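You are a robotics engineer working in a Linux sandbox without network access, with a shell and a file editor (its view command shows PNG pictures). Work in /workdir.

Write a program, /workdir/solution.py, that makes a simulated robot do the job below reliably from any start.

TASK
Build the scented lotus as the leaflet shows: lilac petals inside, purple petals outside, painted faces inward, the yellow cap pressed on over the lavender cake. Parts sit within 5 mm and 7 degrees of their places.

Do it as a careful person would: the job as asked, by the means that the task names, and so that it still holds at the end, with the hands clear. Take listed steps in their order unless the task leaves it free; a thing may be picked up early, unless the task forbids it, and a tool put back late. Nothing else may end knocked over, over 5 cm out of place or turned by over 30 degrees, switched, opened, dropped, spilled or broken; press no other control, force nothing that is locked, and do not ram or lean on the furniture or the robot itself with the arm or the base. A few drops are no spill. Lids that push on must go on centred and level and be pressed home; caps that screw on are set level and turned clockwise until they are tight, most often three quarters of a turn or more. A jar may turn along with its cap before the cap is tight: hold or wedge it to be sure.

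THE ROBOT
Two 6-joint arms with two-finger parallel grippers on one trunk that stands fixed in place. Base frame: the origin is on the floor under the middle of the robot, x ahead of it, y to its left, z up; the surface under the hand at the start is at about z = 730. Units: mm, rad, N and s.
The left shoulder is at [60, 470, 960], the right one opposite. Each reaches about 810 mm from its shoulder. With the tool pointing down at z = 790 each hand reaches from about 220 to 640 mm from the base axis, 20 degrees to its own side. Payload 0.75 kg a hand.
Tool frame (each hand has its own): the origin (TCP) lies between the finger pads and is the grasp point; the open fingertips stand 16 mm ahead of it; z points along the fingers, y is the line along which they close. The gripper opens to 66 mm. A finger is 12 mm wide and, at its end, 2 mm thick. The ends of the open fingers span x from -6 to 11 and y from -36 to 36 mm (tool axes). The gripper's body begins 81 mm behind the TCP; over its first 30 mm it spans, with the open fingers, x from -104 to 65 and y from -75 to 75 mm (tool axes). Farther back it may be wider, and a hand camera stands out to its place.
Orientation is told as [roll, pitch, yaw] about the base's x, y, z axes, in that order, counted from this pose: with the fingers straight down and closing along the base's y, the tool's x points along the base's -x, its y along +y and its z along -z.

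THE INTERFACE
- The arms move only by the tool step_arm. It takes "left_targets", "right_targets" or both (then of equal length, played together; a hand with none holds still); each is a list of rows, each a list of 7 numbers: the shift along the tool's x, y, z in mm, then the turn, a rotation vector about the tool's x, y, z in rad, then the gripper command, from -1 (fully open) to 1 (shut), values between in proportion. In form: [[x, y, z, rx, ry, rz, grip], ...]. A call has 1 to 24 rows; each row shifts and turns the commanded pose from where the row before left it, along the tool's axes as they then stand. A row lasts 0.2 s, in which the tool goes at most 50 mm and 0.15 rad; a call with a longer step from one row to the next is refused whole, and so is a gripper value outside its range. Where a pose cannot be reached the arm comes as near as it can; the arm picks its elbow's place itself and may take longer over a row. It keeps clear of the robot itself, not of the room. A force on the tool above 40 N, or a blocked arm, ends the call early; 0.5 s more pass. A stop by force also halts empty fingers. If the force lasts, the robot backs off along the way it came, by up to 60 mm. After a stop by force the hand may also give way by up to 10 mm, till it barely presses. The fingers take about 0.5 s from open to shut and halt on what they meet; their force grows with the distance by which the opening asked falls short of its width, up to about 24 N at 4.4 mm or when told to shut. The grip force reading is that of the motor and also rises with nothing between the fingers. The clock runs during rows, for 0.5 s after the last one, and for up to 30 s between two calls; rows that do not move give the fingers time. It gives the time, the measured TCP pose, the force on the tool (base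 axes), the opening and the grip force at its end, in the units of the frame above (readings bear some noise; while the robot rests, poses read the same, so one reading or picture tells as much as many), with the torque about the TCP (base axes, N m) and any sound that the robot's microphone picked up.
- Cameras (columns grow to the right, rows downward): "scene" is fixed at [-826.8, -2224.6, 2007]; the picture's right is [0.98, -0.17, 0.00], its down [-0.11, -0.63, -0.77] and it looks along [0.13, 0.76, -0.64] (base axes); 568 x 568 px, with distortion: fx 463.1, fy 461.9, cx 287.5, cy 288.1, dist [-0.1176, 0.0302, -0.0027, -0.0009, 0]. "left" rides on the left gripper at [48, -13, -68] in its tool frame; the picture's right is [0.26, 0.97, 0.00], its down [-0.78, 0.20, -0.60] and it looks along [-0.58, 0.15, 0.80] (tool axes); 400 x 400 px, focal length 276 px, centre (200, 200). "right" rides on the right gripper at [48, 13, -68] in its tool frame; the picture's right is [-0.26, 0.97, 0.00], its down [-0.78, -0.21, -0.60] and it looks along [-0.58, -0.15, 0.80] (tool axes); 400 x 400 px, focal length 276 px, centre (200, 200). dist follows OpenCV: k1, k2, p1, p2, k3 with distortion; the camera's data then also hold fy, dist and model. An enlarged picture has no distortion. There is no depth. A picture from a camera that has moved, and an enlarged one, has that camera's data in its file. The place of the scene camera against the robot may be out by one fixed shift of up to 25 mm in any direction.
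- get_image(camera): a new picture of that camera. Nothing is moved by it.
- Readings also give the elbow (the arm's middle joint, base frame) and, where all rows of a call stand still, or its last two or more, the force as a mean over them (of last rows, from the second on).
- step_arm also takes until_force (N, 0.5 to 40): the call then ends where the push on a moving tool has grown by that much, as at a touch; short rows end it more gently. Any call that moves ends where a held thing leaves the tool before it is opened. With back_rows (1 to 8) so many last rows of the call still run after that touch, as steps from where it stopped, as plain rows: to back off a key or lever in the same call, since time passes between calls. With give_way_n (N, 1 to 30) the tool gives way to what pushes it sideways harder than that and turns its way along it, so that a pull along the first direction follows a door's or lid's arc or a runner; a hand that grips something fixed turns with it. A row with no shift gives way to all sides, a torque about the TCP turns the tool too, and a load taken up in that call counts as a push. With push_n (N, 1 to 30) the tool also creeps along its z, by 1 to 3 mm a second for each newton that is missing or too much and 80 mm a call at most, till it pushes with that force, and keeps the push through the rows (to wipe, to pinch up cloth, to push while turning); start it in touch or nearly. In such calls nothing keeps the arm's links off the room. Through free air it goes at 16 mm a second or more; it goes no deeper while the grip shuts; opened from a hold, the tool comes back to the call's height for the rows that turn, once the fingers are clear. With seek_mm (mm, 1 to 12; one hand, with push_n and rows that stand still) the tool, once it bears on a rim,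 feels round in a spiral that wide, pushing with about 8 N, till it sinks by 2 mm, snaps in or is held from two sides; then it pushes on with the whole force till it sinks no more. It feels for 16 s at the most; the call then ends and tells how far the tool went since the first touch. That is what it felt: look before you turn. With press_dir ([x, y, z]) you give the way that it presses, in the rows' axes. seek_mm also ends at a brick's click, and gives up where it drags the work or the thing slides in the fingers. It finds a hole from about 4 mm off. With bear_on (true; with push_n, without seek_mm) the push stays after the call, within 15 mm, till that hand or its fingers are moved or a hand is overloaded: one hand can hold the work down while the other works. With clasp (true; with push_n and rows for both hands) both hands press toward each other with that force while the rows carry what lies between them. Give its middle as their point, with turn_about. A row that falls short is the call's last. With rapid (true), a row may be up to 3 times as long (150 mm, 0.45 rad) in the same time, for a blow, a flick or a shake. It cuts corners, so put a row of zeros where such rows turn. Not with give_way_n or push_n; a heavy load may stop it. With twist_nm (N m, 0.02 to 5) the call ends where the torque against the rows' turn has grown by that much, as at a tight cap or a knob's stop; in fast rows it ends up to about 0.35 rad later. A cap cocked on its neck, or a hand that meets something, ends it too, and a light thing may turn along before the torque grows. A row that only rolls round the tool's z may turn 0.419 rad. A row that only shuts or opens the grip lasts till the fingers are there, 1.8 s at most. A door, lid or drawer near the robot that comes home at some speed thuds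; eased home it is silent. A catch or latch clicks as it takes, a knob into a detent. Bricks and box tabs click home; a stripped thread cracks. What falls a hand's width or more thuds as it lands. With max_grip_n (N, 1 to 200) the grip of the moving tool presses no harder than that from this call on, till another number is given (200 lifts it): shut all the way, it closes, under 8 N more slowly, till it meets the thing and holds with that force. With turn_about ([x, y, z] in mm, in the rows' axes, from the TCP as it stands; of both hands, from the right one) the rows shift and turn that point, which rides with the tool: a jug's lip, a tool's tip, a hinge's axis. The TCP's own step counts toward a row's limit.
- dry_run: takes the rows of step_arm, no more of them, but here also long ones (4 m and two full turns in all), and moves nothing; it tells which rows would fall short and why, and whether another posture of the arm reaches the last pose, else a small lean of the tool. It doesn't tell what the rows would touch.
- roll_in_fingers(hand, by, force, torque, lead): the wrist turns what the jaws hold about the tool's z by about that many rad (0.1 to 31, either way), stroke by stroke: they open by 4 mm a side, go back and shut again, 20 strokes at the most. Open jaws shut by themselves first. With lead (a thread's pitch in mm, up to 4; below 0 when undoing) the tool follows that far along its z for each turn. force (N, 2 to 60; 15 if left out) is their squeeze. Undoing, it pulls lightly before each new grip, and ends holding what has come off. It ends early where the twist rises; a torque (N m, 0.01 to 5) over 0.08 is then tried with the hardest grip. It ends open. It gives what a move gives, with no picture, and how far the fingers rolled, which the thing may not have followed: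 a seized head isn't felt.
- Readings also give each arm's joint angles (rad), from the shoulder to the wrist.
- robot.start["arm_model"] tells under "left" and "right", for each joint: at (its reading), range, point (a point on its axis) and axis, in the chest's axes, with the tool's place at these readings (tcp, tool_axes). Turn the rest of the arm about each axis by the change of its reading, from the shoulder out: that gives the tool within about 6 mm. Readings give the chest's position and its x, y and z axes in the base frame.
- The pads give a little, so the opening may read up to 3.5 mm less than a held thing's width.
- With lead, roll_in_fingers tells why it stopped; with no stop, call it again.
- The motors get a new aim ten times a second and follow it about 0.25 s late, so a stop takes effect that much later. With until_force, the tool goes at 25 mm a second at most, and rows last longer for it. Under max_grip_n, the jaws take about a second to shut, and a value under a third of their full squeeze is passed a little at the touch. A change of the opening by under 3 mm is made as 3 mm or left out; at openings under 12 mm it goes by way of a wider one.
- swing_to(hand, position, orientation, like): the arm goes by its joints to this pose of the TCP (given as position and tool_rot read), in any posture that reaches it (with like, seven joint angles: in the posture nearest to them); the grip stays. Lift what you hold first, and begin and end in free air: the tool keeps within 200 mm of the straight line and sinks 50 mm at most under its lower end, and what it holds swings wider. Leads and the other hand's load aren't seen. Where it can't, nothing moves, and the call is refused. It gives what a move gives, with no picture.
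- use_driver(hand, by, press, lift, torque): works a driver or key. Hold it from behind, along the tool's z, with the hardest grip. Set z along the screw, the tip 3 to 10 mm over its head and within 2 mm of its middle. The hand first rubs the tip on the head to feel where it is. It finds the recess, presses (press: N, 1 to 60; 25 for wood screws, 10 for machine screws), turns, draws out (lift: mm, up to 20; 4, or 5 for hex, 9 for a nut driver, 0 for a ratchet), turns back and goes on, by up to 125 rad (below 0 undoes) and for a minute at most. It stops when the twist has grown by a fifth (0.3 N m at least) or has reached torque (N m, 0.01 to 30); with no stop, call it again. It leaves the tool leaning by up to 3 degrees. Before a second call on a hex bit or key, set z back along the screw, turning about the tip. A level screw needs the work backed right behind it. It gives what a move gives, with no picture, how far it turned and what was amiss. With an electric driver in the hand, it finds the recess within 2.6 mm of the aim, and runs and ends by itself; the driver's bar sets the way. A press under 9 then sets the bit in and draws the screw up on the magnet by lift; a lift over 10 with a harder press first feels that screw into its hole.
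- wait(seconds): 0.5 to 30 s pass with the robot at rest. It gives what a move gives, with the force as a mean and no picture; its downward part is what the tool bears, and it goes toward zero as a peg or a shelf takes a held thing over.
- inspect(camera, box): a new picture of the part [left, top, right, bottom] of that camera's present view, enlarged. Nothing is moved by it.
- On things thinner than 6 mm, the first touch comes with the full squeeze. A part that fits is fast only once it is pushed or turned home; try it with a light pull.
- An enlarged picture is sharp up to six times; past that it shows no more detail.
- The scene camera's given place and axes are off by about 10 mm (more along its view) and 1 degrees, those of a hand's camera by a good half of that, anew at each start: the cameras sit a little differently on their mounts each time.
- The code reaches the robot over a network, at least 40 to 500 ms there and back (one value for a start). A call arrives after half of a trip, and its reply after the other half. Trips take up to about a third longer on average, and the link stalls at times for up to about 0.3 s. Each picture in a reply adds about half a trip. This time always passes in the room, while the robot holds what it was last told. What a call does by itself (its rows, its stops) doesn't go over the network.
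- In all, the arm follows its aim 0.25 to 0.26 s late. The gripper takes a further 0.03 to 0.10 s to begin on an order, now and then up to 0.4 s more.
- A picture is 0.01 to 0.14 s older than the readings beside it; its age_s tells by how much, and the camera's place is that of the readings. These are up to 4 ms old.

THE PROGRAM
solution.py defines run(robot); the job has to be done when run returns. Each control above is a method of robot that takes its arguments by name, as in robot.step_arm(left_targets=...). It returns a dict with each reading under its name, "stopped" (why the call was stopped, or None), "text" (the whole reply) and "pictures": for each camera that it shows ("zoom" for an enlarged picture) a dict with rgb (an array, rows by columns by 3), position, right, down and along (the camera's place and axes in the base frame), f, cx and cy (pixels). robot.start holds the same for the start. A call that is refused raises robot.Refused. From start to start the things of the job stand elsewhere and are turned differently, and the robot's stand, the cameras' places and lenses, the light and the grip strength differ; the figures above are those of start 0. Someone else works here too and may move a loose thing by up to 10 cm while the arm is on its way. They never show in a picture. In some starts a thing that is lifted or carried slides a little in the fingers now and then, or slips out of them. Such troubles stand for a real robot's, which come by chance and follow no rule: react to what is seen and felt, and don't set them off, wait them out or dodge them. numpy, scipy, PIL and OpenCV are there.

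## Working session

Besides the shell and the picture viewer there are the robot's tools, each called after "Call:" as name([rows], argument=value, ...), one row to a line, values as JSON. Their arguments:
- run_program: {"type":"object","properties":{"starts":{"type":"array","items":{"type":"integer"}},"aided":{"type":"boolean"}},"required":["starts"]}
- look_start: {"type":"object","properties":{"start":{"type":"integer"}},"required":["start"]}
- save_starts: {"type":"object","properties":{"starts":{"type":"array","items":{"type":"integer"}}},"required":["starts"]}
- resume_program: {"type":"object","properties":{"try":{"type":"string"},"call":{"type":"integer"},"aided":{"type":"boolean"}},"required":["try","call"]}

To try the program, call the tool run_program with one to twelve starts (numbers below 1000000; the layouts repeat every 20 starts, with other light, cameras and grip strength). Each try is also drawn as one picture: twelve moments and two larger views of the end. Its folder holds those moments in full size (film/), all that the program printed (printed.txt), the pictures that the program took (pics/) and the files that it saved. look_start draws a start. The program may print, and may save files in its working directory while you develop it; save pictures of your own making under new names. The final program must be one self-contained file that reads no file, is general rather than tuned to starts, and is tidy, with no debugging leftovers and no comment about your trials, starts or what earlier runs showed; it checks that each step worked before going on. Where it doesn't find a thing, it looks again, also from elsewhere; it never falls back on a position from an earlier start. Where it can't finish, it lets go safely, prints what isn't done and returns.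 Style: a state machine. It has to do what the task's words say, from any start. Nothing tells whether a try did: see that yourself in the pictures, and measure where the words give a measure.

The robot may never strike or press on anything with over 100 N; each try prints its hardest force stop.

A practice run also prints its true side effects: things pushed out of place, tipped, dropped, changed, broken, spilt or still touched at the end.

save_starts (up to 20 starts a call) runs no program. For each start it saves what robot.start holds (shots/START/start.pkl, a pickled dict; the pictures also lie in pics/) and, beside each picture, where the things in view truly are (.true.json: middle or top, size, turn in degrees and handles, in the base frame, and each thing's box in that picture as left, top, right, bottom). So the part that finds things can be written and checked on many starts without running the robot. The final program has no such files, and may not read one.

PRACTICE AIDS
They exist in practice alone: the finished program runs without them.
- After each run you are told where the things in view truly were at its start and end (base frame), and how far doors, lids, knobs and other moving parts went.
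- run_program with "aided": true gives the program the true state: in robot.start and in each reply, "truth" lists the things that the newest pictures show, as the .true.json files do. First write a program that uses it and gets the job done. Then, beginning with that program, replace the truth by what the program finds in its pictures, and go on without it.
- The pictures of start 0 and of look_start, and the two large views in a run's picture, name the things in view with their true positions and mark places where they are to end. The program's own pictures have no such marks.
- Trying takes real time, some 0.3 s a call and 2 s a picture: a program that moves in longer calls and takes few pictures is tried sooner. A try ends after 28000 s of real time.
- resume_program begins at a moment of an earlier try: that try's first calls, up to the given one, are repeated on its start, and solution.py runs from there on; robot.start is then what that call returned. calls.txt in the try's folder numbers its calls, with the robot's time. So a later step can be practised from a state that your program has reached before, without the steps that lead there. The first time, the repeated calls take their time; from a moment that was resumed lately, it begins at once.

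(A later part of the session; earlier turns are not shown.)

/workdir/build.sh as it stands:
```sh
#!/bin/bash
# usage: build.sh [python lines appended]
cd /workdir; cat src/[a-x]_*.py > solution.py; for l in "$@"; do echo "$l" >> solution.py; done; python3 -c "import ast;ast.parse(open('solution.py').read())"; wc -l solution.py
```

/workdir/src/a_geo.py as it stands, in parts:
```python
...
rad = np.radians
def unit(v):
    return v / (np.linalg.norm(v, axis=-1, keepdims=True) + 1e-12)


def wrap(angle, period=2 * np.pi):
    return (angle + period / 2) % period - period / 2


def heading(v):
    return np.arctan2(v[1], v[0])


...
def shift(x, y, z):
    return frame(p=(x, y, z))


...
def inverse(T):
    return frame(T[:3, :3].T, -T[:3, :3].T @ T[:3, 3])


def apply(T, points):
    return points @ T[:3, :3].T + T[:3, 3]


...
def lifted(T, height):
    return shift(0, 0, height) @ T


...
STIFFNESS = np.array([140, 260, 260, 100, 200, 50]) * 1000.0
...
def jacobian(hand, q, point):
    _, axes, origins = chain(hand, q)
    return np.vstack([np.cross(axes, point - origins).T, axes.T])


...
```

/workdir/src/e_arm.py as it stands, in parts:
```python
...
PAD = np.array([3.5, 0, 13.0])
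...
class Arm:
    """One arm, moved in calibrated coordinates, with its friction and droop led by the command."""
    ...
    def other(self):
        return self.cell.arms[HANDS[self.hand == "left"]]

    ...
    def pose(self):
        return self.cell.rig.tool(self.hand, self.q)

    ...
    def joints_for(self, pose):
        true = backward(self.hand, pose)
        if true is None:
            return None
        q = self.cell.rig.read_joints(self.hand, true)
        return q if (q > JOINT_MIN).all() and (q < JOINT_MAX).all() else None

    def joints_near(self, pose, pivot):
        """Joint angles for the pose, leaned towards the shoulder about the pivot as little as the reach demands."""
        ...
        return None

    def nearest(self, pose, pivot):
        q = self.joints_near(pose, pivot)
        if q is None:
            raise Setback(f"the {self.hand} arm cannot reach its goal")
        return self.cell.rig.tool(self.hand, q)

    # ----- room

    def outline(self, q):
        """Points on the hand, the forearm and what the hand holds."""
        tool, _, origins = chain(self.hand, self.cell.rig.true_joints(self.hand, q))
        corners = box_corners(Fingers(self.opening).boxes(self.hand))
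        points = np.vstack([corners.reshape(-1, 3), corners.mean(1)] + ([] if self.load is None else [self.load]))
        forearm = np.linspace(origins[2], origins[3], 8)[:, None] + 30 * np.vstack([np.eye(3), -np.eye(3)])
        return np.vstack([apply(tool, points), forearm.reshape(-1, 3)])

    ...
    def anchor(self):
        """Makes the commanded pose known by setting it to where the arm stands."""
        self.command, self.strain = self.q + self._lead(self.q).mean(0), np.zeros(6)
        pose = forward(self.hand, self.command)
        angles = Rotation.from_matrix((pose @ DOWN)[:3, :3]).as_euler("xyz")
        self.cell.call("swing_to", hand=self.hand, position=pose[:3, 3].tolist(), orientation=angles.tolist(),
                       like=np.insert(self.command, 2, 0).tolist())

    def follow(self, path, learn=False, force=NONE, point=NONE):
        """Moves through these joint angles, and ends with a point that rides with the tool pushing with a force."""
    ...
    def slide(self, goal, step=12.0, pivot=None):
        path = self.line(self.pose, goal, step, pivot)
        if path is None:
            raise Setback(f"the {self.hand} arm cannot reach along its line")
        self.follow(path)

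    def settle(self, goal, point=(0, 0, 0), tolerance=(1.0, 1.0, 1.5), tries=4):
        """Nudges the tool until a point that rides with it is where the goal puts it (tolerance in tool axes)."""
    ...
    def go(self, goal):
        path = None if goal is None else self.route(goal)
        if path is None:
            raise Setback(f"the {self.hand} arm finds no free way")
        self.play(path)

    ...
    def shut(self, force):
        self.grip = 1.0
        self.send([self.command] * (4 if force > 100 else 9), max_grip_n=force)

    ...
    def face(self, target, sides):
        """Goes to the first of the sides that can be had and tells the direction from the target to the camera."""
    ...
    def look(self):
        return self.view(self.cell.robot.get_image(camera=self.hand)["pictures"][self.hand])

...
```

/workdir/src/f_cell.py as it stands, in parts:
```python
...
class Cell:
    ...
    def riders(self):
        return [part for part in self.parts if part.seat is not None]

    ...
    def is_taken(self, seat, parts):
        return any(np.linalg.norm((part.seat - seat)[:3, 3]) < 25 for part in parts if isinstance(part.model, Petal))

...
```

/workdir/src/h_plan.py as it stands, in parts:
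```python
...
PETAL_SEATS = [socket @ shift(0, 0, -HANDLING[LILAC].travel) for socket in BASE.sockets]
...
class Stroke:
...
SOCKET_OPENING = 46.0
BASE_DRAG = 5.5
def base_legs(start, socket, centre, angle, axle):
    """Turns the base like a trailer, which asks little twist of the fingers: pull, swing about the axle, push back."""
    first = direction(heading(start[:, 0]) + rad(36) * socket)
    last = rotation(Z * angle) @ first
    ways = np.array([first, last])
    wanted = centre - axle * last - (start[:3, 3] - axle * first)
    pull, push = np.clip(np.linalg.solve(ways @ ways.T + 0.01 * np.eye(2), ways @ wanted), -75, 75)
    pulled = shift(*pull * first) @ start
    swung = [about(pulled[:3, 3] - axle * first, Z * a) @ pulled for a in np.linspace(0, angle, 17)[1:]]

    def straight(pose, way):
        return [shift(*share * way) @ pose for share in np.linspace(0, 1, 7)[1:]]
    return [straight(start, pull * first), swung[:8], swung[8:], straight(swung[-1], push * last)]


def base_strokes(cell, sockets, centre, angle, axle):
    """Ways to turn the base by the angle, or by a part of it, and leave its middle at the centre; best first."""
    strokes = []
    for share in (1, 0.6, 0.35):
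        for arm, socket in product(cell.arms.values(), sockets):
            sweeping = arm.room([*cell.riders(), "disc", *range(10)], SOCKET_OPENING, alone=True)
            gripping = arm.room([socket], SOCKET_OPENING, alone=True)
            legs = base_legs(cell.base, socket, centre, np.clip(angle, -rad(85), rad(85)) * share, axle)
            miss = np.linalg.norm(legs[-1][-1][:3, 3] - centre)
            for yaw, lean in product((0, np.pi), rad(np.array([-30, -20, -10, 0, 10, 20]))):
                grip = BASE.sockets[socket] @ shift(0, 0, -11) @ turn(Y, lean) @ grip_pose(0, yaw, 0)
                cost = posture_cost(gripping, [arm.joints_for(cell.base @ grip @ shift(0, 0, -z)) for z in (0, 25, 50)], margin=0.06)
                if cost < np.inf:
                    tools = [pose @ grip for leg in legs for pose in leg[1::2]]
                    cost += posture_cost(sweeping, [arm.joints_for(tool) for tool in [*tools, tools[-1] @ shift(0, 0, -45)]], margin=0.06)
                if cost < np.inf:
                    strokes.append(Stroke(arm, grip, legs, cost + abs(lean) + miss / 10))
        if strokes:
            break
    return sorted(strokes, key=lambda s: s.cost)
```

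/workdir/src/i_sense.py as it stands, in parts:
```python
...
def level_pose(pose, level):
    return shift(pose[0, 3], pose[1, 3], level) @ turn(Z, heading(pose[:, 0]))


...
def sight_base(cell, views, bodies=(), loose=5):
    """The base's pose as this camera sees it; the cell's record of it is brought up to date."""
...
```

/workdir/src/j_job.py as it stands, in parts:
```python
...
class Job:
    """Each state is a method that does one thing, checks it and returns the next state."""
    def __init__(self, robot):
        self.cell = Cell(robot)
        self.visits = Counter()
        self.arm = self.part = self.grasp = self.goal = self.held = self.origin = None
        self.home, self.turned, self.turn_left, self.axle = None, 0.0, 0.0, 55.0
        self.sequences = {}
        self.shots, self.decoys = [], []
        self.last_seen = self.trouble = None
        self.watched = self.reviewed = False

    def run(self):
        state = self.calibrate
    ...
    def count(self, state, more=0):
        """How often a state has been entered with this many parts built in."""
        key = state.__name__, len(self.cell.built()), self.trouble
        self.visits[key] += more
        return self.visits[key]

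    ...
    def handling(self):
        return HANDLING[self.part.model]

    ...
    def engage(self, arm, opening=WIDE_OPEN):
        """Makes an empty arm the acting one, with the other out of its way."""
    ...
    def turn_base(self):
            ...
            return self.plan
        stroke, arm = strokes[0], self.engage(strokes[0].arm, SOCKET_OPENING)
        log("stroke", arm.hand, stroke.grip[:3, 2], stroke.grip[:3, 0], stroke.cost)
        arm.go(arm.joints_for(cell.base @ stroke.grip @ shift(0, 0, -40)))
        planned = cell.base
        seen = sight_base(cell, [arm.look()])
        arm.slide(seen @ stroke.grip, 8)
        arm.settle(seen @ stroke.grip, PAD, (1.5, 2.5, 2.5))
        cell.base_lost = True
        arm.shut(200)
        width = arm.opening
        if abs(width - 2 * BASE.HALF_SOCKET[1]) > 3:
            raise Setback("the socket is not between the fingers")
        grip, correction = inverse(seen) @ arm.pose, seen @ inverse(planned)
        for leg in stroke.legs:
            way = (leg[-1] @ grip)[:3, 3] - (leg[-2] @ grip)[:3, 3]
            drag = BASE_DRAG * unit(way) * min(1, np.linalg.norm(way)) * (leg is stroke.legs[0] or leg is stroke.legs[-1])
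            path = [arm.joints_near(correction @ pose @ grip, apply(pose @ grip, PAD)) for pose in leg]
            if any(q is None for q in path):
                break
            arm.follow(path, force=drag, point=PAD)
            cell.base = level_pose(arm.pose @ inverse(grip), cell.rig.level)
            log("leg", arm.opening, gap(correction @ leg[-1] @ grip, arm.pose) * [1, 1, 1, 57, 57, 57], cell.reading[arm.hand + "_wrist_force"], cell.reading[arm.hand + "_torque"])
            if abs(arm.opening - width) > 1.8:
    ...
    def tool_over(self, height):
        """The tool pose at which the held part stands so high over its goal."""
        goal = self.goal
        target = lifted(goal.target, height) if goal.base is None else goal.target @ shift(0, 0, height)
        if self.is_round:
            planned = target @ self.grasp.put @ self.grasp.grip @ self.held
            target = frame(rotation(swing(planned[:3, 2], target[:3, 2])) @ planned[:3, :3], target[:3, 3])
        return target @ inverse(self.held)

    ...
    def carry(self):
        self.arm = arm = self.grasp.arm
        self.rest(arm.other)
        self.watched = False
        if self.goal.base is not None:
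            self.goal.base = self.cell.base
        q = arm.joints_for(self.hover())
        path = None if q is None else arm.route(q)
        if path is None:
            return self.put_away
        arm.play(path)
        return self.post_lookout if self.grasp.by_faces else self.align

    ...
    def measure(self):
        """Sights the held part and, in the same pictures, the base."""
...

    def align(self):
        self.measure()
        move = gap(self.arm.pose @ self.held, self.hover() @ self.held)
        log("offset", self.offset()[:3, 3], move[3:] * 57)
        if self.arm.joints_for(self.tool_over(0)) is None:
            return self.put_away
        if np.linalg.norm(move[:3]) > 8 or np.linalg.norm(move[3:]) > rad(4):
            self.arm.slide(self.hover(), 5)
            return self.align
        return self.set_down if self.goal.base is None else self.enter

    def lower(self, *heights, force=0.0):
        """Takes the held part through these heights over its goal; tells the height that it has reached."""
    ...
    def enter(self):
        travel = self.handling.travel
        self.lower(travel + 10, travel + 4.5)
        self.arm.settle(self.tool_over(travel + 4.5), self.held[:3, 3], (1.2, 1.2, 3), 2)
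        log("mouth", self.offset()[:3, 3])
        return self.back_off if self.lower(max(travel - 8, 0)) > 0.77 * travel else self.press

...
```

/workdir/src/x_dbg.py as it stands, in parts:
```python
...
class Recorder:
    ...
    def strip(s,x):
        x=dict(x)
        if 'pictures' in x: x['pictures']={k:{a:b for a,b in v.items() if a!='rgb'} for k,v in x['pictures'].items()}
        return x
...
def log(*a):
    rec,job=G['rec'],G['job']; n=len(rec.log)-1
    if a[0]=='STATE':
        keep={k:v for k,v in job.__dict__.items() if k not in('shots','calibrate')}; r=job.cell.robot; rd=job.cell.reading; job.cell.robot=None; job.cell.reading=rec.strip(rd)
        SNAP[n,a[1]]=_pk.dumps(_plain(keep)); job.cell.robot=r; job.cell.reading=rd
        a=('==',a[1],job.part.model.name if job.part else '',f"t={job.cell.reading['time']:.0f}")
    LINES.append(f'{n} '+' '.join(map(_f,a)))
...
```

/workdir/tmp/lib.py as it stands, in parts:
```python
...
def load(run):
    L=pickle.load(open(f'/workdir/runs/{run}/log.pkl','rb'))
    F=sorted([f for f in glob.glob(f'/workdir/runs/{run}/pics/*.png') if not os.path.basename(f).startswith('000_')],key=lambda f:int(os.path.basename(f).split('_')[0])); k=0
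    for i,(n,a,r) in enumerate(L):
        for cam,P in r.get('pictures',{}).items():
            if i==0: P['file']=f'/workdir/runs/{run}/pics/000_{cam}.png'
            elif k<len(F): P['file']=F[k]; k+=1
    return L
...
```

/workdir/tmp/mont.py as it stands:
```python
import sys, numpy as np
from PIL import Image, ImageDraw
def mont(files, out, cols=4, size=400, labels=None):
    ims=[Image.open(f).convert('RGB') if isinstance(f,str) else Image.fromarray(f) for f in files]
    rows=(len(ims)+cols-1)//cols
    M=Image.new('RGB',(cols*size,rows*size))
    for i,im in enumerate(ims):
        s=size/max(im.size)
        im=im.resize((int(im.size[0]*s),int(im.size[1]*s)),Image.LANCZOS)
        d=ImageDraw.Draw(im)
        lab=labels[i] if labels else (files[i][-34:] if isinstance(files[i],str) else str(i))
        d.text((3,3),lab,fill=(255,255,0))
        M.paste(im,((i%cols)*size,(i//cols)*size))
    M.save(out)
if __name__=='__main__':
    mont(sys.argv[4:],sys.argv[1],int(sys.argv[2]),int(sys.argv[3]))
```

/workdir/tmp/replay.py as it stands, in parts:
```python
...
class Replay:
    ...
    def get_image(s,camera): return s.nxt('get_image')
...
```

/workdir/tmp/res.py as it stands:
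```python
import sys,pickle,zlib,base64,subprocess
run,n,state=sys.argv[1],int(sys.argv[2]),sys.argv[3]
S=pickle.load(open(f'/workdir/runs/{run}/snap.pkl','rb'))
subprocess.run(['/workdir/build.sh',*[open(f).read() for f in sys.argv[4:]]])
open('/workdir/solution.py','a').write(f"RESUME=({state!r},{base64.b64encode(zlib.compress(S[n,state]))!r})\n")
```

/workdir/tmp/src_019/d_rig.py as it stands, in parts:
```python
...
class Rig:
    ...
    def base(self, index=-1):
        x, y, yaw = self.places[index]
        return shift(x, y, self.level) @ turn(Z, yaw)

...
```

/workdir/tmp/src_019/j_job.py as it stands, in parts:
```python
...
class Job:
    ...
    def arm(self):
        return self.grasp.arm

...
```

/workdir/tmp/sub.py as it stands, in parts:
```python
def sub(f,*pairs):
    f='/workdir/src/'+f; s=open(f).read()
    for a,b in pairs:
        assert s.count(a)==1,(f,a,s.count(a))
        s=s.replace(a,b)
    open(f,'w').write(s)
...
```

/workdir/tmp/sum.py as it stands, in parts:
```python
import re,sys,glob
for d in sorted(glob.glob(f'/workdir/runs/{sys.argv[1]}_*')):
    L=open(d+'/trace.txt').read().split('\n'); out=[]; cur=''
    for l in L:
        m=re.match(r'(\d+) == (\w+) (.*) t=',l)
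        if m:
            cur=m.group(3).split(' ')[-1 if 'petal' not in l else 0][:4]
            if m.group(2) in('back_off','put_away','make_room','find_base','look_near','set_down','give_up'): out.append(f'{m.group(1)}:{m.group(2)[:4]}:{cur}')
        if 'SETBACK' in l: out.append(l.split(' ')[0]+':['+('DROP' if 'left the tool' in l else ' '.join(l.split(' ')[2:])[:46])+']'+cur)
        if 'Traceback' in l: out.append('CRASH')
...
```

```bash
cd /workdir && python3 - <<'E'
import glob,re,os
for d in sorted(glob.glob('runs/0*')):
    if not os.path.exists(d+'/trace.txt'): continue
    part='';st='';out=[]
    for l in open(d+'/trace.txt'):
        m=re.match(r'(\d+) == (\w+) (.*) t=(\d+)',l)
        if m: st,part,t=m.group(2),m.group(3),m.group(4)
        if 'SETBACK' in l and ('left the tool' in l or 'not where' in l or 'show in the hand' in l or 'between the fingers' in l): out.append(f"{st}/{part.split(' ')[0]}@{t}:"+('DROP' if 'left the tool' in l else l.split('SETBACK')[1].strip()[-22:]))
    if out: print(d[5:],*out[:5])
E
```

```text
019_start111 approach/scent@94:up is not where it was
022_start109 take/lavender@970:DROP
022_start112 approach/lavender@331:ke is not where it was
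022_start14 carry/scent@123:DROP take/lilac@490:ot between the fingers take/lilac@514:ot between the fingers take/lilac@535:ot between the fingers take/lilac@553:ot between the fingers
023_start121 take/scent@114:DROP
023_start123 approach/scent@111:up is not where it was approach/lilac@645:al is not where it was take/lilac@915:ot between the fingers approach/lilac@930:al is not where it was approach/lilac@1314:al is not where it was
023_start127 align/scent@125:s not show in the hand
023_start130 take/lavender@199:ot between the fingers examine/lavender@215:ke is not where it was
025_start131 release/lavender@236:DROP
025_start133 approach/yellow@259:ap is not where it was
026_start148 take/lavender@315:ot between the fingers
```

```bash
cd /workdir && python3 - <<'E'
exec(open('tmp/sub.py').read())
sub('h_plan.py',
("np.linspace(0, angle, 17)[1:]]","np.linspace(0, angle, 41)[1:]]"),
("for share in np.linspace(0, 1, 7)[1:]]\n    return [straight(start, pull * first), swung[:8], swung[8:],","for share in np.linspace(0, 1, 21)[1:]]\n    return [straight(start, pull * first), swung[:20], swung[20:],"),
("for pose in leg[1::2]]","for pose in leg[4::5]]"))
sub('j_job.py',
("        cell.base_lost = True\n        arm.shut(200)\n","        cell.base_lost = True\n        arm.shut(6)\n        arm.shut(200)\n"),
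("(leg[-2] @ grip)[:3, 3]","(leg[-4] @ grip)[:3, 3]"),
("""        goal = self.goal
        target = lifted(goal.target, height) if goal.base is None else goal.target @ shift(0, 0, height)
""","""        goal, aside = self.goal, self.aside * np.clip((height - self.handling.travel + 8) / 5, 0, 1)
        target = lifted(goal.target, height) if goal.base is None else goal.target @ shift(*aside, height)
"""),
("        self.watched = False\n        if self.goal.base","        self.watched, self.aside = False, np.zeros(2)\n        if self.goal.base"),
("        self.watched = self.reviewed = False\n","        self.watched = self.reviewed = False\n        self.aside = np.zeros(2)\n"),
("""    def align(self):
        self.measure()
""","""    def aim_aside(self):
        \"\"\"A petal's foot that meets the rim is shed the way the arm yields, so it is aimed to that side's opposite.\"\"\"
        axes = self.goal.target[:3, :3]
        yielding = axes.T @ self.arm.compliance(self.held[:3, 3]) @ axes[:, 2]
        return -np.clip(2 * yielding[:2] / yielding[2], -1, 1) * (1.2, 0.9) * (1, 1.7, 0.4, 1.3)[self.count(self.back_off) % 4]

    def align(self):
        self.measure()
        self.aside = self.aside if self.is_round else self.aim_aside()
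"""),
("self.lower(max(travel - 8, 0)) >","self.lower(travel - 2.5, max(travel - 8, 0)) >"))
sub('e_arm.py',
("    # ----- room\n","""    def compliance(self, point):
        \"\"\"How far a point that rides with the tool yields to a force, in the base's axes.\"\"\"
        lever = jacobian(self.hand, self.q, apply(self.pose, point))[:3]
        return lever / STIFFNESS @ lever.T

    # ----- room
"""))
E
./build.sh
```

```text
2353 solution.py
```

Call:
run_program(starts=[166,174,171,165,157,158,159,162])

```text
start 166: the program ran to its end; ended at 1555 s after 698 calls; force stops 0; side effects: none; picture: runs/029_start166/film.png
truly, at the start (base frame, mm): scent cup middle [518.0, 260.0, 752.0], turned -35.0 degrees; lavender cake middle [654.0, 215.0, 754.0], turned -48.0 degrees; lilac petal middle [408.0, 255.0, 810.0], turned -90.0 degrees; lilac petal middle [468.0, 292.0, 810.0], turned -90.0 degrees; lilac petal middle [528.0, 329.0, 810.0], turned -90.0 degrees; lilac petal middle [588.0, 366.0, 810.0], turned -90.0 degrees; lilac petal middle [648.0, 403.0, 810.0], turned -90.0 degrees; purple petal middle [401.0, -195.0, 825.0], turned -90.0 degrees; purple petal middle [461.0, -232.0, 825.0], turned -90.0 degrees; purple petal middle [521.0, -269.0, 825.0], turned -90.0 degrees; purple petal middle [581.0, -306.0, 825.0], turned -90.0 degrees; purple petal middle [641.0, -343.0, 825.0], turned -90.0 degrees; grey craft board middle [530.0, 30.0, 744.0], turned -90.0 degrees; lotus base middle [565.0, 30.0, 764.0], turned -90.0 degrees
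truly, at the end (base frame, mm): scent cup middle [569.0, 25.0, 776.0], turned 148.0 degrees; lilac petal middle [524.0, 57.0, 833.0], turned 54.0 degrees; lilac petal middle [524.0, -7.0, 833.0], turned 126.0 degrees; lilac petal middle [586.0, -27.0, 833.0], turned -162.0 degrees; lilac petal middle [623.0, 25.0, 833.0], turned -90.0 degrees; lilac petal middle [586.0, 77.0, 833.0], turned -18.0 degrees; purple petal middle [455.0, 25.0, 835.0], turned 90.0 degrees; purple petal middle [529.0, 132.0, 836.0], turned 20.0 degrees; purple petal middle [663.0, 88.0, 836.0], turned -56.0 degrees; purple petal middle [660.0, -42.0, 835.0], turned -126.0 degrees; purple petal middle [533.0, -83.0, 835.0], turned 162.0 degrees; flower heart cap middle [569.0, 25.0, 798.0], turned 23.0 degrees
The lotus is built.
last: 696 == stop purple petal t=1547 built 13

start 174: the program ran to its end; ended at 1630 s after 769 calls; force stops 0; side effects: none; picture: runs/029_start174/film.png
truly, at the start (base frame, mm): scent cup middle [525.0, 261.0, 752.0], turned 78.0 degrees; lavender cake middle [730.0, 375.0, 745.0], turned 96.0 degrees; lilac petal middle [408.0, 255.0, 810.0], turned -90.0 degrees; lilac petal middle [468.0, 292.0, 810.0], turned -90.0 degrees; lilac petal middle [528.0, 329.0, 810.0], turned -90.0 degrees; lilac petal middle [588.0, 366.0, 810.0], turned -90.0 degrees; lilac petal middle [648.0, 403.0, 810.0], turned -90.0 degrees; purple petal middle [401.0, -195.0, 825.0], turned -90.0 degrees; purple petal middle [461.0, -232.0, 825.0], turned -90.0 degrees; purple petal middle [521.0, -269.0, 825.0], turned -90.0 degrees; purple petal middle [581.0, -306.0, 825.0], turned -90.0 degrees; purple petal middle [641.0, -343.0, 825.0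], turned -90.0 degrees; flower heart cap middle [589.0, -140.0, 754.0], turned -51.0 degrees; grey craft board middle [530.0, 30.0, 744.0], turned -90.0 degrees; lotus base middle [565.0, 30.0, 764.0], turned -90.0 degrees
truly, at the end (base frame, mm): scent cup middle [570.0, 24.0, 776.0], turned -19.0 degrees; lilac petal middle [526.0, -8.0, 833.0], turned 126.0 degrees; lilac petal middle [587.0, -28.0, 833.0], turned -162.0 degrees; lilac petal middle [625.0, 23.0, 833.0], turned -90.0 degrees; lilac petal middle [587.0, 76.0, 833.0], turned -18.0 degrees; lilac petal middle [526.0, 57.0, 833.0], turned 54.0 degrees; purple petal middle [456.0, 24.0, 835.0], turned 90.0 degrees; purple petal middle [532.0, 131.0, 836.0], turned 19.0 degrees; purple petal middle [664.0, 89.0, 836.0], turned -55.0 degrees; purple petal middle [659.0, -46.0, 836.0], turned -128.0 degrees; purple petal middle [535.0, -84.0, 835.0], turned 162.0 degrees; flower heart cap middle [570.0, 24.0, 798.0], turned 24.0 degrees
Setback: the scent cup is not where it was None
The lotus is built.
last: 767 == stop purple petal t=1622 built 13

start 171: the program ran to its end; ended at 1524 s after 715 calls; force stops 0; side effects: none; picture: runs/029_start171/film.png
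truly, at the start (base frame, mm): scent cup middle [347.0, 142.0, 752.0], turned -92.0 degrees; lavender cake middle [419.0, 289.0, 754.0], turned -6.0 degrees; lilac petal middle [358.0, 305.0, 810.0], turned -90.0 degrees; lilac petal middle [418.0, 342.0, 810.0], turned -90.0 degrees; lilac petal middle [478.0, 379.0, 810.0], turned -90.0 degrees; lilac petal middle [537.0, 416.0, 810.0], turned -90.0 degrees; lilac petal middle [598.0, 453.0, 810.0], turned -90.0 degrees; purple petal middle [351.0, -145.0, 825.0], turned -90.0 degrees; purple petal middle [411.0, -182.0, 825.0], turned -90.0 degrees; purple petal middle [471.0, -219.0, 825.0], turned -90.0 degrees; purple petal middle [531.0, -256.0, 825.0], turned -90.0 degrees; purple petal middle [591.0, -293.0, 825.0], turned -90.0 degrees; flower heart cap middle [582.0, -189.0, 754.0], turned 171.0 degrees; grey craft board middle [480.0, 80.0, 744.0], turned -90.0 degrees; lotus base middle [515.0, 80.0, 764.0], turned -90.0 degrees
truly, at the end (base frame, mm): scent cup middle [516.0, 77.0, 776.0], turned 130.0 degrees; lilac petal middle [472.0, 111.0, 833.0], turned 54.0 degrees; lilac petal middle [471.0, 46.0, 833.0], turned 126.0 degrees; lilac petal middle [533.0, 26.0, 833.0], turned -162.0 degrees; lilac petal middle [570.0, 77.0, 833.0], turned -90.0 degrees; lilac petal middle [533.0, 130.0, 833.0], turned -18.0 degrees; purple petal middle [402.0, 78.0, 835.0], turned 90.0 degrees; purple petal middle [478.0, 186.0, 836.0], turned 19.0 degrees; purple petal middle [610.0, 142.0, 836.0], turned -55.0 degrees; purple petal middle [607.0, 10.0, 835.0], turned -126.0 degrees; purple petal middle [480.0, -30.0, 835.0], turned 162.0 degrees; flower heart cap middle [516.0, 77.0, 798.0], turned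 -55.0 degrees
The lotus is built.
last: 713 == stop purple petal t=1516 built 13

start 165: the program ran to its end; ended at 1460 s after 680 calls; force stops 0; side effects: none; picture: runs/029_start165/film.png
truly, at the start (base frame, mm): scent cup middle [596.0, 365.0, 752.0], turned 36.0 degrees; lavender cake middle [446.0, 266.0, 754.0], turned 36.0 degrees; lilac petal middle [308.0, 305.0, 810.0], turned -90.0 degrees; lilac petal middle [368.0, 342.0, 810.0], turned -90.0 degrees; lilac petal middle [428.0, 379.0, 810.0], turned -90.0 degrees; lilac petal middle [488.0, 416.0, 810.0], turned -90.0 degrees; lilac petal middle [548.0, 453.0, 810.0], turned -90.0 degrees; purple petal middle [301.0, -145.0, 825.0], turned -90.0 degrees; purple petal middle [361.0, -182.0, 825.0], turned -90.0 degrees; purple petal middle [421.0, -219.0, 825.0], turned -90.0 degrees; purple petal middle [481.0, -256.0, 825.0], turned -90.0 degrees; purple petal middle [541.0, -293.0, 825.0], turned -90.0 degrees; flower heart cap middle [382.0, -109.0, 754.0], turned 110.0 degrees; lotus base middle [465.0, 80.0, 764.0], turned -90.0 degrees; grey craft board middle [430.0, 80.0, 744.0], turned -90.0 degrees
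truly, at the end (base frame, mm): scent cup middle [468.0, 78.0, 776.0], turned 14.0 degrees; lilac petal middle [424.0, 112.0, 833.0], turned 54.0 degrees; lilac petal middle [424.0, 47.0, 833.0], turned 126.0 degrees; lilac petal middle [485.0, 27.0, 833.0], turned -162.0 degrees; lilac petal middle [523.0, 78.0, 833.0], turned -90.0 degrees; lilac petal middle [485.0, 131.0, 833.0], turned -18.0 degrees; purple petal middle [354.0, 79.0, 835.0], turned 90.0 degrees; purple petal middle [430.0, 186.0, 836.0], turned 19.0 degrees; purple petal middle [561.0, 145.0, 836.0], turned -55.0 degrees; purple petal middle [558.0, 8.0, 836.0], turned -128.0 degrees; purple petal middle [433.0, -29.0, 835.0], turned 162.0 degrees; flower heart cap middle [468.0, 78.0, 798.0], turned -101.0 degrees
The lotus is built.
last: 679 == stop purple petal t=1454 built 13

start 157: the program ran to its end; ended at 1845 s after 811 calls; force stops 0; side effects: none; picture: runs/029_start157/film.png
truly, at the start (base frame, mm): scent cup middle [455.0, 505.0, 752.0], turned 65.0 degrees; lavender cake middle [588.0, 440.0, 754.0], turned -130.0 degrees; lilac petal middle [358.0, 355.0, 810.0], turned -90.0 degrees; lilac petal middle [418.0, 392.0, 810.0], turned -90.0 degrees; lilac petal middle [478.0, 429.0, 810.0], turned -90.0 degrees; lilac petal middle [537.0, 466.0, 810.0], turned -90.0 degrees; lilac petal middle [598.0, 503.0, 810.0], turned -90.0 degrees; purple petal middle [351.0, -95.0, 825.0], turned -90.0 degrees; purple petal middle [411.0, -132.0, 825.0], turned -90.0 degrees; purple petal middle [471.0, -169.0, 825.0], turned -90.0 degrees; purple petal middle [531.0, -206.0, 825.0], turned -90.0 degrees; purple petal middle [591.0, -243.0, 825.0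], turned -90.0 degrees; flower heart cap middle [313.0, -8.0, 754.0], turned -107.0 degrees; grey craft board middle [480.0, 130.0, 744.0], turned -90.0 degrees; lotus base middle [515.0, 130.0, 764.0], turned -90.0 degrees
truly, at the end (base frame, mm): scent cup middle [519.0, 129.0, 776.0], turned 175.0 degrees; lilac petal middle [474.0, 161.0, 833.0], turned 54.0 degrees; lilac petal middle [474.0, 97.0, 833.0], turned 126.0 degrees; lilac petal middle [536.0, 77.0, 833.0], turned -162.0 degrees; lilac petal middle [573.0, 128.0, 833.0], turned -90.0 degrees; lilac petal middle [536.0, 180.0, 833.0], turned -18.0 degrees; purple petal middle [405.0, 129.0, 835.0], turned 90.0 degrees; purple petal middle [480.0, 236.0, 836.0], turned 19.0 degrees; purple petal middle [613.0, 192.0, 836.0], turned -56.0 degrees; purple petal middle [610.0, 61.0, 835.0], turned -126.0 degrees; purple petal middle [483.0, 21.0, 835.0], turned 162.0 degrees; flower heart cap middle [519.0, 129.0, 798.0], turned -48.0 degrees
The lotus is built.
last: 810 == stop purple petal t=1839 built 13

start 158: the program ran to its end; ended at 1573 s after 700 calls; force stops 0; side effects: none; picture: runs/029_start158/film.png
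truly, at the start (base frame, mm): scent cup middle [362.0, 400.0, 752.0], turned 72.0 degrees; lavender cake middle [556.0, 298.0, 754.0], turned -143.0 degrees; lilac petal middle [308.0, 255.0, 810.0], turned -90.0 degrees; lilac petal middle [368.0, 292.0, 810.0], turned -90.0 degrees; lilac petal middle [428.0, 329.0, 810.0], turned -90.0 degrees; lilac petal middle [488.0, 366.0, 810.0], turned -90.0 degrees; lilac petal middle [548.0, 403.0, 810.0], turned -90.0 degrees; purple petal middle [301.0, -195.0, 825.0], turned -90.0 degrees; purple petal middle [361.0, -232.0, 825.0], turned -90.0 degrees; purple petal middle [421.0, -269.0, 825.0], turned -90.0 degrees; purple petal middle [481.0, -306.0, 825.0], turned -90.0 degrees; purple petal middle [541.0, -343.0, 825.0], turned -90.0 degrees; flower heart cap middle [371.0, -134.0, 754.0], turned -21.0 degrees; lotus base middle [465.0, 30.0, 764.0], turned -90.0 degrees; grey craft board middle [430.0, 30.0, 744.0], turned -90.0 degrees; scented lotus leaflet middle [756.0, -53.0, 863.0], turned -91.0 degrees
truly, at the end (base frame, mm): scent cup middle [466.0, 22.0, 776.0], turned -178.0 degrees; lilac petal middle [421.0, 55.0, 833.0], turned 53.0 degrees; lilac petal middle [420.0, -10.0, 833.0], turned 125.0 degrees; lilac petal middle [482.0, -30.0, 833.0], turned -163.0 degrees; lilac petal middle [520.0, 21.0, 833.0], turned -91.0 degrees; lilac petal middle [483.0, 74.0, 833.0], turned -19.0 degrees; purple petal middle [351.0, 23.0, 835.0], turned 89.0 degrees; purple petal middle [427.0, 130.0, 836.0], turned 19.0 degrees; purple petal middle [558.0, 87.0, 836.0], turned -55.0 degrees; purple petal middle [556.0, -46.0, 835.0], turned -127.0 degrees; purple petal middle [429.0, -86.0, 835.0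], turned 161.0 degrees; flower heart cap middle [466.0, 22.0, 798.0], turned 139.0 degrees
The lotus is built.
last: 698 == stop purple petal t=1565 built 13

start 159: the program ran to its end; ended at 1510 s after 689 calls; force stops 0; side effects: none; picture: runs/029_start159/film.png
truly, at the start (base frame, mm): scent cup middle [517.0, 263.0, 752.0], turned -179.0 degrees; lilac petal middle [308.0, 255.0, 810.0], turned -90.0 degrees; lilac petal middle [368.0, 292.0, 810.0], turned -90.0 degrees; lilac petal middle [428.0, 329.0, 810.0], turned -90.0 degrees; lilac petal middle [488.0, 366.0, 810.0], turned -90.0 degrees; lilac petal middle [548.0, 403.0, 810.0], turned -90.0 degrees; purple petal middle [301.0, -195.0, 825.0], turned -90.0 degrees; purple petal middle [361.0, -232.0, 825.0], turned -90.0 degrees; purple petal middle [421.0, -269.0, 825.0], turned -90.0 degrees; purple petal middle [481.0, -306.0, 825.0], turned -90.0 degrees; purple petal middle [541.0, -343.0, 825.0], turned -90.0 degrees; flower heart cap middle [563.0, -192.0, 754.0], turned -102.0 degrees; lotus base middle [465.0, 30.0, 764.0], turned -90.0 degrees; grey craft board middle [430.0, 30.0, 744.0], turned -90.0 degrees
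truly, at the end (base frame, mm): scent cup middle [468.0, 26.0, 776.0], turned 44.0 degrees; lilac petal middle [423.0, 58.0, 833.0], turned 54.0 degrees; lilac petal middle [423.0, -6.0, 833.0], turned 126.0 degrees; lilac petal middle [485.0, -26.0, 833.0], turned -162.0 degrees; lilac petal middle [523.0, 26.0, 833.0], turned -90.0 degrees; lilac petal middle [485.0, 78.0, 833.0], turned -18.0 degrees; purple petal middle [354.0, 25.0, 835.0], turned 90.0 degrees; purple petal middle [428.0, 133.0, 836.0], turned 20.0 degrees; purple petal middle [560.0, 92.0, 836.0], turned -54.0 degrees; purple petal middle [558.0, -43.0, 836.0], turned -127.0 degrees; purple petal middle [434.0, -82.0, 835.0], turned 162.0 degrees; flower heart cap middle [468.0, 26.0, 798.0], turned -110.0 degrees
Setback: the lavender cake is not where it was None
The lotus is built.
last: 687 == stop purple petal t=1502 built 13

start 162: the program ran to its end; ended at 1732 s after 827 calls; force stops 2, the hardest at 56 N; side effects: none; picture: runs/029_start162/film.png
truly, at the start (base frame, mm): lilac petal middle [358.0, 305.0, 810.0], turned -90.0 degrees; lilac petal middle [418.0, 342.0, 810.0], turned -90.0 degrees; lilac petal middle [478.0, 379.0, 810.0], turned -90.0 degrees; lilac petal middle [538.0, 416.0, 810.0], turned -90.0 degrees; lilac petal middle [598.0, 453.0, 810.0], turned -90.0 degrees; purple petal middle [351.0, -145.0, 825.0], turned -90.0 degrees; purple petal middle [411.0, -182.0, 825.0], turned -90.0 degrees; purple petal middle [471.0, -219.0, 825.0], turned -90.0 degrees; purple petal middle [531.0, -256.0, 825.0], turned -90.0 degrees; purple petal middle [591.0, -293.0, 825.0], turned -90.0 degrees; flower heart cap middle [472.0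, -75.0, 754.0], turned 153.0 degrees; grey craft board middle [480.0, 80.0, 744.0], turned -90.0 degrees; lotus base middle [515.0, 80.0, 764.0], turned -90.0 degrees
truly, at the end (base frame, mm): scent cup middle [515.0, 74.0, 776.0], turned -71.0 degrees; lilac petal middle [470.0, 106.0, 833.0], turned 54.0 degrees; lilac petal middle [470.0, 42.0, 833.0], turned 126.0 degrees; lilac petal middle [532.0, 23.0, 833.0], turned -162.0 degrees; lilac petal middle [569.0, 74.0, 833.0], turned -90.0 degrees; lilac petal middle [531.0, 126.0, 833.0], turned -18.0 degrees; purple petal middle [401.0, 73.0, 835.0], turned 90.0 degrees; purple petal middle [475.0, 181.0, 836.0], turned 20.0 degrees; purple petal middle [608.0, 140.0, 836.0], turned -55.0 degrees; purple petal middle [607.0, 8.0, 835.0], turned -126.0 degrees; purple petal middle [481.0, -34.0, 835.0], turned 162.0 degrees; flower heart cap middle [515.0, 74.0, 798.0], turned -174.0 degrees
truly, parts that move: window sash turns from 0 (shut) to 80 (open) degrees: -0 at the start, -0 to -0 on the way, 0 at the end; window handle turns from 0 (shut) to 90 (open) degrees: -0 at the start, -0 to -0 on the way, -0 at the end
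Setback: the left arm was stopped: stopped in row 7 (left hand): the force on the tool passed its limit at 56 N (the re None
Setback: the left arm was stopped: stopped in row 5 (left hand): the force on the tool passed its limit at 45 N (the re None
Setback: the purple petal does not sit home None
Setback: the purple petal does not sit home None
The lotus is built.
last: 825 == stop purple petal t=1724 built 13
```

```bash
cd /workdir && grep "== turn_base\|stroke" runs/029_start159/trace.txt | tail -8; cat > tmp/exp1.py <<'E'
_send=Arm.send
def _leans(arm,tag):
    c=arm.cell; T={}
    for cam in('scene',arm.hand,arm.other.hand):
        for t in c.robot.get_image(camera=cam).get('truth',[]): T[t['name'],tuple(t['centre'])]=t
    T=list(T.values()); mid=[t for t in T if t['name'] in('flower heart cap','scent cup','lotus base')]
    if not mid: return
    m=np.array(mid[0]['centre']); out=[]
    li=[np.array(t['centre'])-m for t in T if t['name']=='lilac petal']
    yaw=np.angle(np.mean([np.exp(5j*heading(p)) for p in li]))/5+rad(36)
    for t in T:
        p=np.array(t['centre'])-m
        if t['name']=='purple petal' and np.hypot(*p[:2])<130: out.append((round(heading(p)*57.3),round(114*wrap(heading(p)-yaw,rad(72)),1),round(np.hypot(*p[:2]),1),t['centre'][2]))
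    log('LEAN',tag,m,*sorted(out))
def _send2(a,*x,**k):
    _send(a,*x,**k)
    if list(SNAP)[-1][1]=='turn_base' and a.pose[2,3]<860: _leans(a,a.opening)
Arm.send=_send2
Job.plan=lambda s:None
E
python3 tmp/sum.py 029 300
```

```text
457 == turn_base purple petal t=970
459 stroke right [-0.3 -0.2 -0.9] [ 0.8  0.5 -0.4] 2.85
515 == turn_base purple petal t=1101
517 stroke right [-0.3  0.2 -0.9] [ 0.8 -0.5 -0.4] 2.86
566 == turn_base purple petal t=1224
568 stroke right [ 0.1  0.4 -0.9] [-0.3 -0.9 -0.4] 2.86
619 == turn_base purple petal t=1349
621 stroke right [ 0.4 -0.  -0.9] [-0.9  0.  -0.4] 2.83
157 668 303:back:lila 547:back:purp 556:back:purp
158 585 74:back:cup 84:back:cup 302:back:lila
159 580 91:[the lavender cake is not where it was]cake 94:look:cake 243:back:lila
162 697 6:[the left arm was stopped: stopped in row 7 (le] 11:[the left arm was stopped: stopped in row 5 (le] 159:back:cap 248:back:lila 650:[the purple petal does not sit home]purp 697:[the purple petal does not sit home]purp
165 556 144:back:cap
166 573 471:back:purp 480:back:purp
171 566 150:set_:cap
174 621 62:[the scent cup is not where it was]cup 65:look:cup 117:make:cake 173:set_:cake
```

```bash
cd /workdir && python3 tmp/res.py 029_start159 619 turn_base tmp/exp1.py
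```

```text
2373 solution.py
```

Call:
resume_program(try="029_start159", call=619, aided=true)

```text
start 159: the program ran to its end; ended at 1400 s after 52 calls; force stops 0; side effects: none; picture: runs/030_start159/film.png
truly, at the start (base frame, mm): scent cup middle [517.0, 263.0, 752.0], turned -179.0 degrees; lilac petal middle [308.0, 255.0, 810.0], turned -90.0 degrees; lilac petal middle [368.0, 292.0, 810.0], turned -90.0 degrees; lilac petal middle [428.0, 329.0, 810.0], turned -90.0 degrees; lilac petal middle [488.0, 366.0, 810.0], turned -90.0 degrees; lilac petal middle [548.0, 403.0, 810.0], turned -90.0 degrees; purple petal middle [301.0, -195.0, 825.0], turned -90.0 degrees; purple petal middle [361.0, -232.0, 825.0], turned -90.0 degrees; purple petal middle [421.0, -269.0, 825.0], turned -90.0 degrees; purple petal middle [481.0, -306.0, 825.0], turned -90.0 degrees; purple petal middle [541.0, -343.0, 825.0], turned -90.0 degrees; flower heart cap middle [563.0, -192.0, 754.0], turned -102.0 degrees; lotus base middle [465.0, 30.0, 764.0], turned -90.0 degrees; grey craft board middle [430.0, 30.0, 744.0], turned -90.0 degrees
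truly, at the end (base frame, mm): scent cup middle [468.0, 27.0, 776.0], turned 43.0 degrees; lilac petal middle [423.0, 60.0, 833.0], turned 53.0 degrees; lilac petal middle [423.0, -5.0, 833.0], turned 125.0 degrees; lilac petal middle [484.0, -26.0, 833.0], turned -163.0 degrees; lilac petal middle [522.0, 26.0, 833.0], turned -91.0 degrees; lilac petal middle [485.0, 78.0, 833.0], turned -19.0 degrees; purple petal middle [353.0, 27.0, 836.0], turned 90.0 degrees; purple petal middle [561.0, 91.0, 836.0], turned -55.0 degrees; purple petal middle [556.0, -45.0, 836.0], turned -129.0 degrees; purple petal middle [538.0, -342.0, 825.0], turned -90.0 degrees; flower heart cap middle [468.0, 27.0, 798.0], turned -111.0 degrees; lotus base middle [467.0, 27.0, 764.0], turned -91.0 degrees; grey craft board middle [431.0, 31.0, 744.0], turned -90.0 degrees; scented lotus leaflet middle [747.0, 10.0, 863.0], turned -84.0 degrees
last: 52 == <lambda> purple petal t=1400 built 12
```

```bash
cd /workdir && cut -c1-250 runs/030_start159/trace.txt; awk '$1<=30' runs/029_start162/trace.txt | cut -c1-330
```

```text
0 == turn_base purple petal t=1349
2 stroke right [ 0.4 -0.  -0.9] [-0.9  0.  -0.4] 2.83
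6 LEAN 46.00 [468.  26. 776.] (-108 0.60 113.50 835.00) (-37 -2.40 113.40 836.00) (35 -0.80 114.00 836.00) (110 4.20 114.80 836.00)
7 base 0.69 394 [-0.7  0.6 -1.  -0.   0.2  0.2]
11 LEAN 46.00 [468.  26. 776.] (-108 0.60 113.50 835.00) (-37 -2.40 113.40 836.00) (35 -0.80 114.00 836.00) (110 4.20 114.80 836.00)
15 LEAN 46.00 [468.  26. 776.] (-108 0.60 113.50 835.00) (-37 -2.40 113.40 836.00) (35 -0.80 114.00 836.00)
19 LEAN 30.00 [468.  27. 776.] (-108 0.30 113.80 836.00) (-38 -2.50 114.00 836.00) (-37 -1.70 113.40 836.00) (35 -0.90 113.50 836.00)
23 LEAN 30.00 [468.  27. 776.] (-108 0.30 113.80 836.00) (-37 -1.70 113.40 836.00) (35 -0.90 113.50 836.00)
27 LEAN 30.00 [415.  24. 776.] (-109 0.60 113.20 836.00) (-38 -0.80 112.60 836.00) (-37 -0.20 113.40 836.00) (35 0.10 114.30 836.00) (108 3.30 114.80 836.00)
27 leg 30.00 [ 3.6 -1.3 -0.6 -0.2 -0.6 -0.6] [11.2, 10.6, -5.2] [0.02, -0.18, -0.09]
31 LEAN 30.00 [417.  -2. 776.] (-75 -4.20 113.80 836.00) (-1 0.20 113.00 836.00) (72 1.40 113.80 836.00) (145 3.50 114.00 836.00)
31 leg 30.00 [-5.6  2.2 -1.3 -0.   0.4  0.2] [0.3, 8.7, -3.9] [-0.54, -0.34, -0.26]
35 LEAN 30.00 [447. -22. 776.] (-41 -4.50 113.50 836.00) (33 -0.30 112.60 836.00) (34 0.50 113.20 836.00) (179 2.80 114.00 836.00)
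35 leg 30.00 [-3.9  2.4 -1.4  0.1  0.7 -0.7] [-10.8, -5.6, 2.1] [-0.08, -0.35, -0.37]
39 LEAN 30.00 [468.  27. 776.] (-180 2.50 114.00 836.00) (-39 -5.00 113.70 836.00) (34 -2.30 112.30 836.00) (180 1.50 114.00 836.00)
39 leg 30.00 [ 1.7 -2.8 -0.8 -0.6  0.2  0. ] [-10.4, -16.6, 1.4] [0.2, -0.27, -0.16]
43 LEAN 30.00 [468.  27. 776.] (-39 -5.30 113.70 836.00) (35 -1.60 112.90 836.00) (180 1.30 114.00 836.00)
47 LEAN 46.00 [468.  27. 776.] (-39 -5.10 113.70 836.00) (35 -1.50 112.90 836.00) (180 1.40 115.00 836.00)
51 LEAN 46.00 [468.  27. 776.] (-39 -5.10 113.70 836.00) (35 -1.50 112.90 836.00) (180 1.40 115.00 836.00)
52 base 0.72 364 [ 0.2  1.1 -1.2 -0.   0.  -0.6]
52 base now [ 1.6 -2.4  0.   0.   0.  -0.4]
52 == choose purple petal t=1400
52 == <lambda> purple petal t=1400
0 == calibrate  t=0
6 SETBACK the left arm was stopped: stopped in row 7 (left hand): the force on the tool passed its limit at 56 N (the readings are from after the stop); the commanded pose is now the measured one
6 == recover  t=5
8 == choose  t=9
8 == calibrate  t=9
11 SETBACK the left arm was stopped: stopped in row 5 (left hand): the force on the tool passed its limit at 45 N (the readings are from after the stop); the commanded pose is now the measured one
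11 == recover  t=12
13 == choose  t=16
13 == calibrate  t=16
23 calib left 0.67 [507.8  92.1 736. ]
26 calib left 0.69 [524.4  77.9 738.4]
29 calib left 0.68 [525.8  81.4 740.4]
```

```bash
cd /workdir && cat > tmp/exp2.py <<'E'
def _leans(c,cams):
    T={}
    for cam in cams:
        for t in c.robot.get_image(camera=cam).get('truth',[]): T[t['name'],tuple(np.round(np.array(t['centre'])))]=t
    T=list(T.values()); mid=[t for t in T if t['name'] in('flower heart cap','scent cup')]
    m=np.array(mid[0]['centre']); li=[np.array(t['centre'])-m for t in T if t['name']=='lilac petal']
    yaw=np.angle(np.mean([np.exp(5j*heading(p)) for p in li]))/5+rad(36); out=np.full(5,np.nan)
    for t in T:
        p=np.array(t['centre'])-m
        if t['name']=='purple petal' and np.hypot(*p[:2])<130:
            k=int(round((heading(p)-heading(c.base[:,0])-rad(36))/rad(72)))%5; out[k]=114*wrap(heading(p)-yaw,rad(72))
    return out
def _exp(self):
    cell=self.cell
    handles = [k for k in range(1, 10, 2) if not cell.is_taken(PETAL_SEATS[k], cell.riders())]
    stroke = base_strokes(cell, handles, self.home[:3, 3], self.turn_left, self.axle)[0]
    arm=self.engage(stroke.arm, SOCKET_OPENING); arm.other.anchor()
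    log('face',arm.other.face(cell.base[:3,3]+80*Z,[(rad(a),rad(e),d) for d in (450,400) for e in (62,55) for a in (120,140)]))
    arm.go(arm.joints_for(cell.base @ stroke.grip @ shift(0, 0, -40)))
    planned = cell.base; seen = sight_base(cell, [arm.look()])
    arm.slide(seen @ stroke.grip, 8); arm.settle(seen @ stroke.grip, PAD, (1.5, 2.5, 2.5)); arm.shut(200)
    grip, correction = inverse(seen) @ arm.pose, seen @ inverse(planned)
    stops=[planned,*sum(stroke.legs,[])]
    last=_leans(cell,['left']); log('start',last)
    for name,every,up,dz in VARIANTS:
        tot=[]
        for seq in (stops,stops[::-1]):
            for k in range(4):
                leg=seq[20*k:20*k+21][every::every]
                way = (seq[20*k+20] @ grip)[:3, 3] - (seq[20*k+17] @ grip)[:3, 3]
                drag = BASE_DRAG * unit(way) * (k in(0,3))+up*Z
                arm.follow([arm.joints_near(lifted(correction @ pose @ grip,dz), apply(pose @ grip, PAD)) for pose in leg], force=drag, point=PAD)
                cell.base = level_pose(arm.pose @ inverse(grip), cell.rig.level)
                now=_leans(cell,['left']); tot.append(now-last); last=now
            log(name,now,arm.opening,cell.reading[arm.hand + "_wrist_force"])
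        log('   RMS',np.sqrt(np.nanmean(np.square(tot))),np.sqrt(np.nanmean(np.square(tot),1)))
Job.turn_base=_exp
VARIANTS=[('fast5',5,0,0),('lift',2,3,2),('lift fast',5,3,2),('down',2,-5,0),('fast10',10,0,0),('mid',2,0,0)]
E
python3 tmp/res.py 029_start159 619 turn_base tmp/exp2.py; python3 - <<'E'
exec(open('/workdir/tmp/lib.py').read())
run='029_start162'; L=load(run)
for i in range(0,16):
    r=L[i][2]; print(i,L[i][0],r.get('left_position'),r.get('left_joint angles'),r.get('left_wrist_force'),r.get('right_position'),r.get('right_wrist_force'),r.get('left_elbow'))
F=['runs/029_start162/pics/000_%s.png'%c for c in('scene','left','right')]+[P['file'] for i in range(1,24) for P in L[i][2].get('pictures',{}).values()][:5]
mont(F,'tmp/m.png',4,400,[os.path.basename(f) for f in F])
E
```

```text
2392 solution.py
0 start [198.7, 700.6, 1097.2] [-1.03, -0.278, 0.0, 1.742, 0.0, 1.698, -1.031] [-1.6, -0.4, 0.9] [350.4, -46.6, 960.0] [-0.1, 0.0, -0.9] [47.0, 447.8, 1265.0]
1 swing_to [198.3, 700.8, 1097.3] [-1.03, -0.278, 0.0, 1.742, -0.002, 1.698, -1.031] [-1.7, 0.1, -1.1] [350.2, -46.7, 959.7] [4.2, 5.2, 2.1] [47.0, 447.8, 1265.0]
2 get_image None None None None None None
3 swing_to [198.4, 700.8, 1097.4] [-1.03, -0.278, 0.0, 1.742, -0.002, 1.698, -1.031] [-0.5, 0.3, -1.6] [350.2, -46.8, 960.4] [-1.8, -2.1, -1.3] [47.0, 447.8, 1265.0]
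4 get_image None None None None None None
5 step_arm [253.6, 684.0, 1104.5] [-0.827, -0.192, 0.0, 1.634, -0.016, 1.752, -0.745] [-2.6, -3.8, 3.4] [350.3, -46.8, 960.1] [4.5, 5.7, 1.8] [61.0, 471.1, 1265.9]
6 swing_to [252.8, 684.7, 1104.7] [-0.829, -0.194, 0.0, 1.635, -0.016, 1.749, -0.75] [-0.1, 0.5, -1.3] [350.2, -46.7, 960.0] [3.0, 5.2, 1.9] [61.0, 471.1, 1265.9]
7 swing_to [252.8, 684.7, 1104.8] [-0.829, -0.194, 0.0, 1.635, -0.016, 1.749, -0.749] [-1.2, -1.0, -2.8] [350.2, -46.8, 959.9] [3.2, 6.3, 1.2] [61.0, 471.1, 1265.9]
8 step_arm [253.6, 686.3, 1176.9] [-0.827, -0.119, 0.0, 1.311, -0.021, 2.009, -0.73] [-10.7, -8.2, -11.8] [350.0, -46.9, 959.6] [1.7, 3.5, 1.8] [76.1, 487.0, 1265.0]
9 swing_to [253.7, 686.2, 1177.0] [-0.827, -0.119, 0.0, 1.311, -0.021, 2.009, -0.726] [-0.2, -1.2, -2.8] [350.0, -46.9, 959.6] [2.3, 2.5, 1.6] [76.1, 487.0, 1265.0]
10 step_arm [255.8, 683.6, 1177.7] [-0.803, -0.126, 0.0, 1.314, -0.044, 2.005, -0.641] [-5.9, -3.1, -4.4] [350.1, -47.0, 958.8] [4.2, 5.2, 2.6] [74.9, 486.0, 1265.0]
11 swing_to [255.6, 683.6, 1177.7] [-0.803, -0.126, 0.0, 1.314, -0.044, 2.005, -0.641] [-2.7, -0.9, -3.6] [350.0, -47.0, 958.7] [4.0, 5.9, 2.6] [74.9, 486.0, 1265.0]
12 swing_to [255.6, 683.6, 1177.8] [-0.803, -0.126, 0.0, 1.314, -0.044, 2.005, -0.641] [-0.1, -1.1, -2.1] [349.9, -47.1, 958.6] [-3.2, -3.6, -2.2] [74.9, 486.0, 1265.0]
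13 step_arm [255.9, 681.3, 1250.7] [-0.789, -0.11, 0.0, 1.021, -0.059, 2.107, -0.634] [-0.9, -0.3, -5.1] [350.1, -46.9, 959.1] [-2.4, -4.5, -1.5] [79.1, 489.1, 1265.1]
14 swing_to [255.8, 681.2, 1251.0] [-0.789, -0.11, 0.0, 1.019, -0.059, 2.108, -0.634] [-0.3, -0.9, -4.1] [350.2, -46.8, 959.2] [-2.5, -3.0, -1.6] [79.1, 489.1, 1265.1]
15 step_arm [355.6, 177.3, 1053.2] [0.817, 0.232, 0.0, 1.292, -0.077, 1.674, 0.316] [-1.2, 1.4, 0.2] [350.1, -46.9, 959.1] [1.9, 2.5, 1.1] [146.9, 377.1, 1237.9]
```

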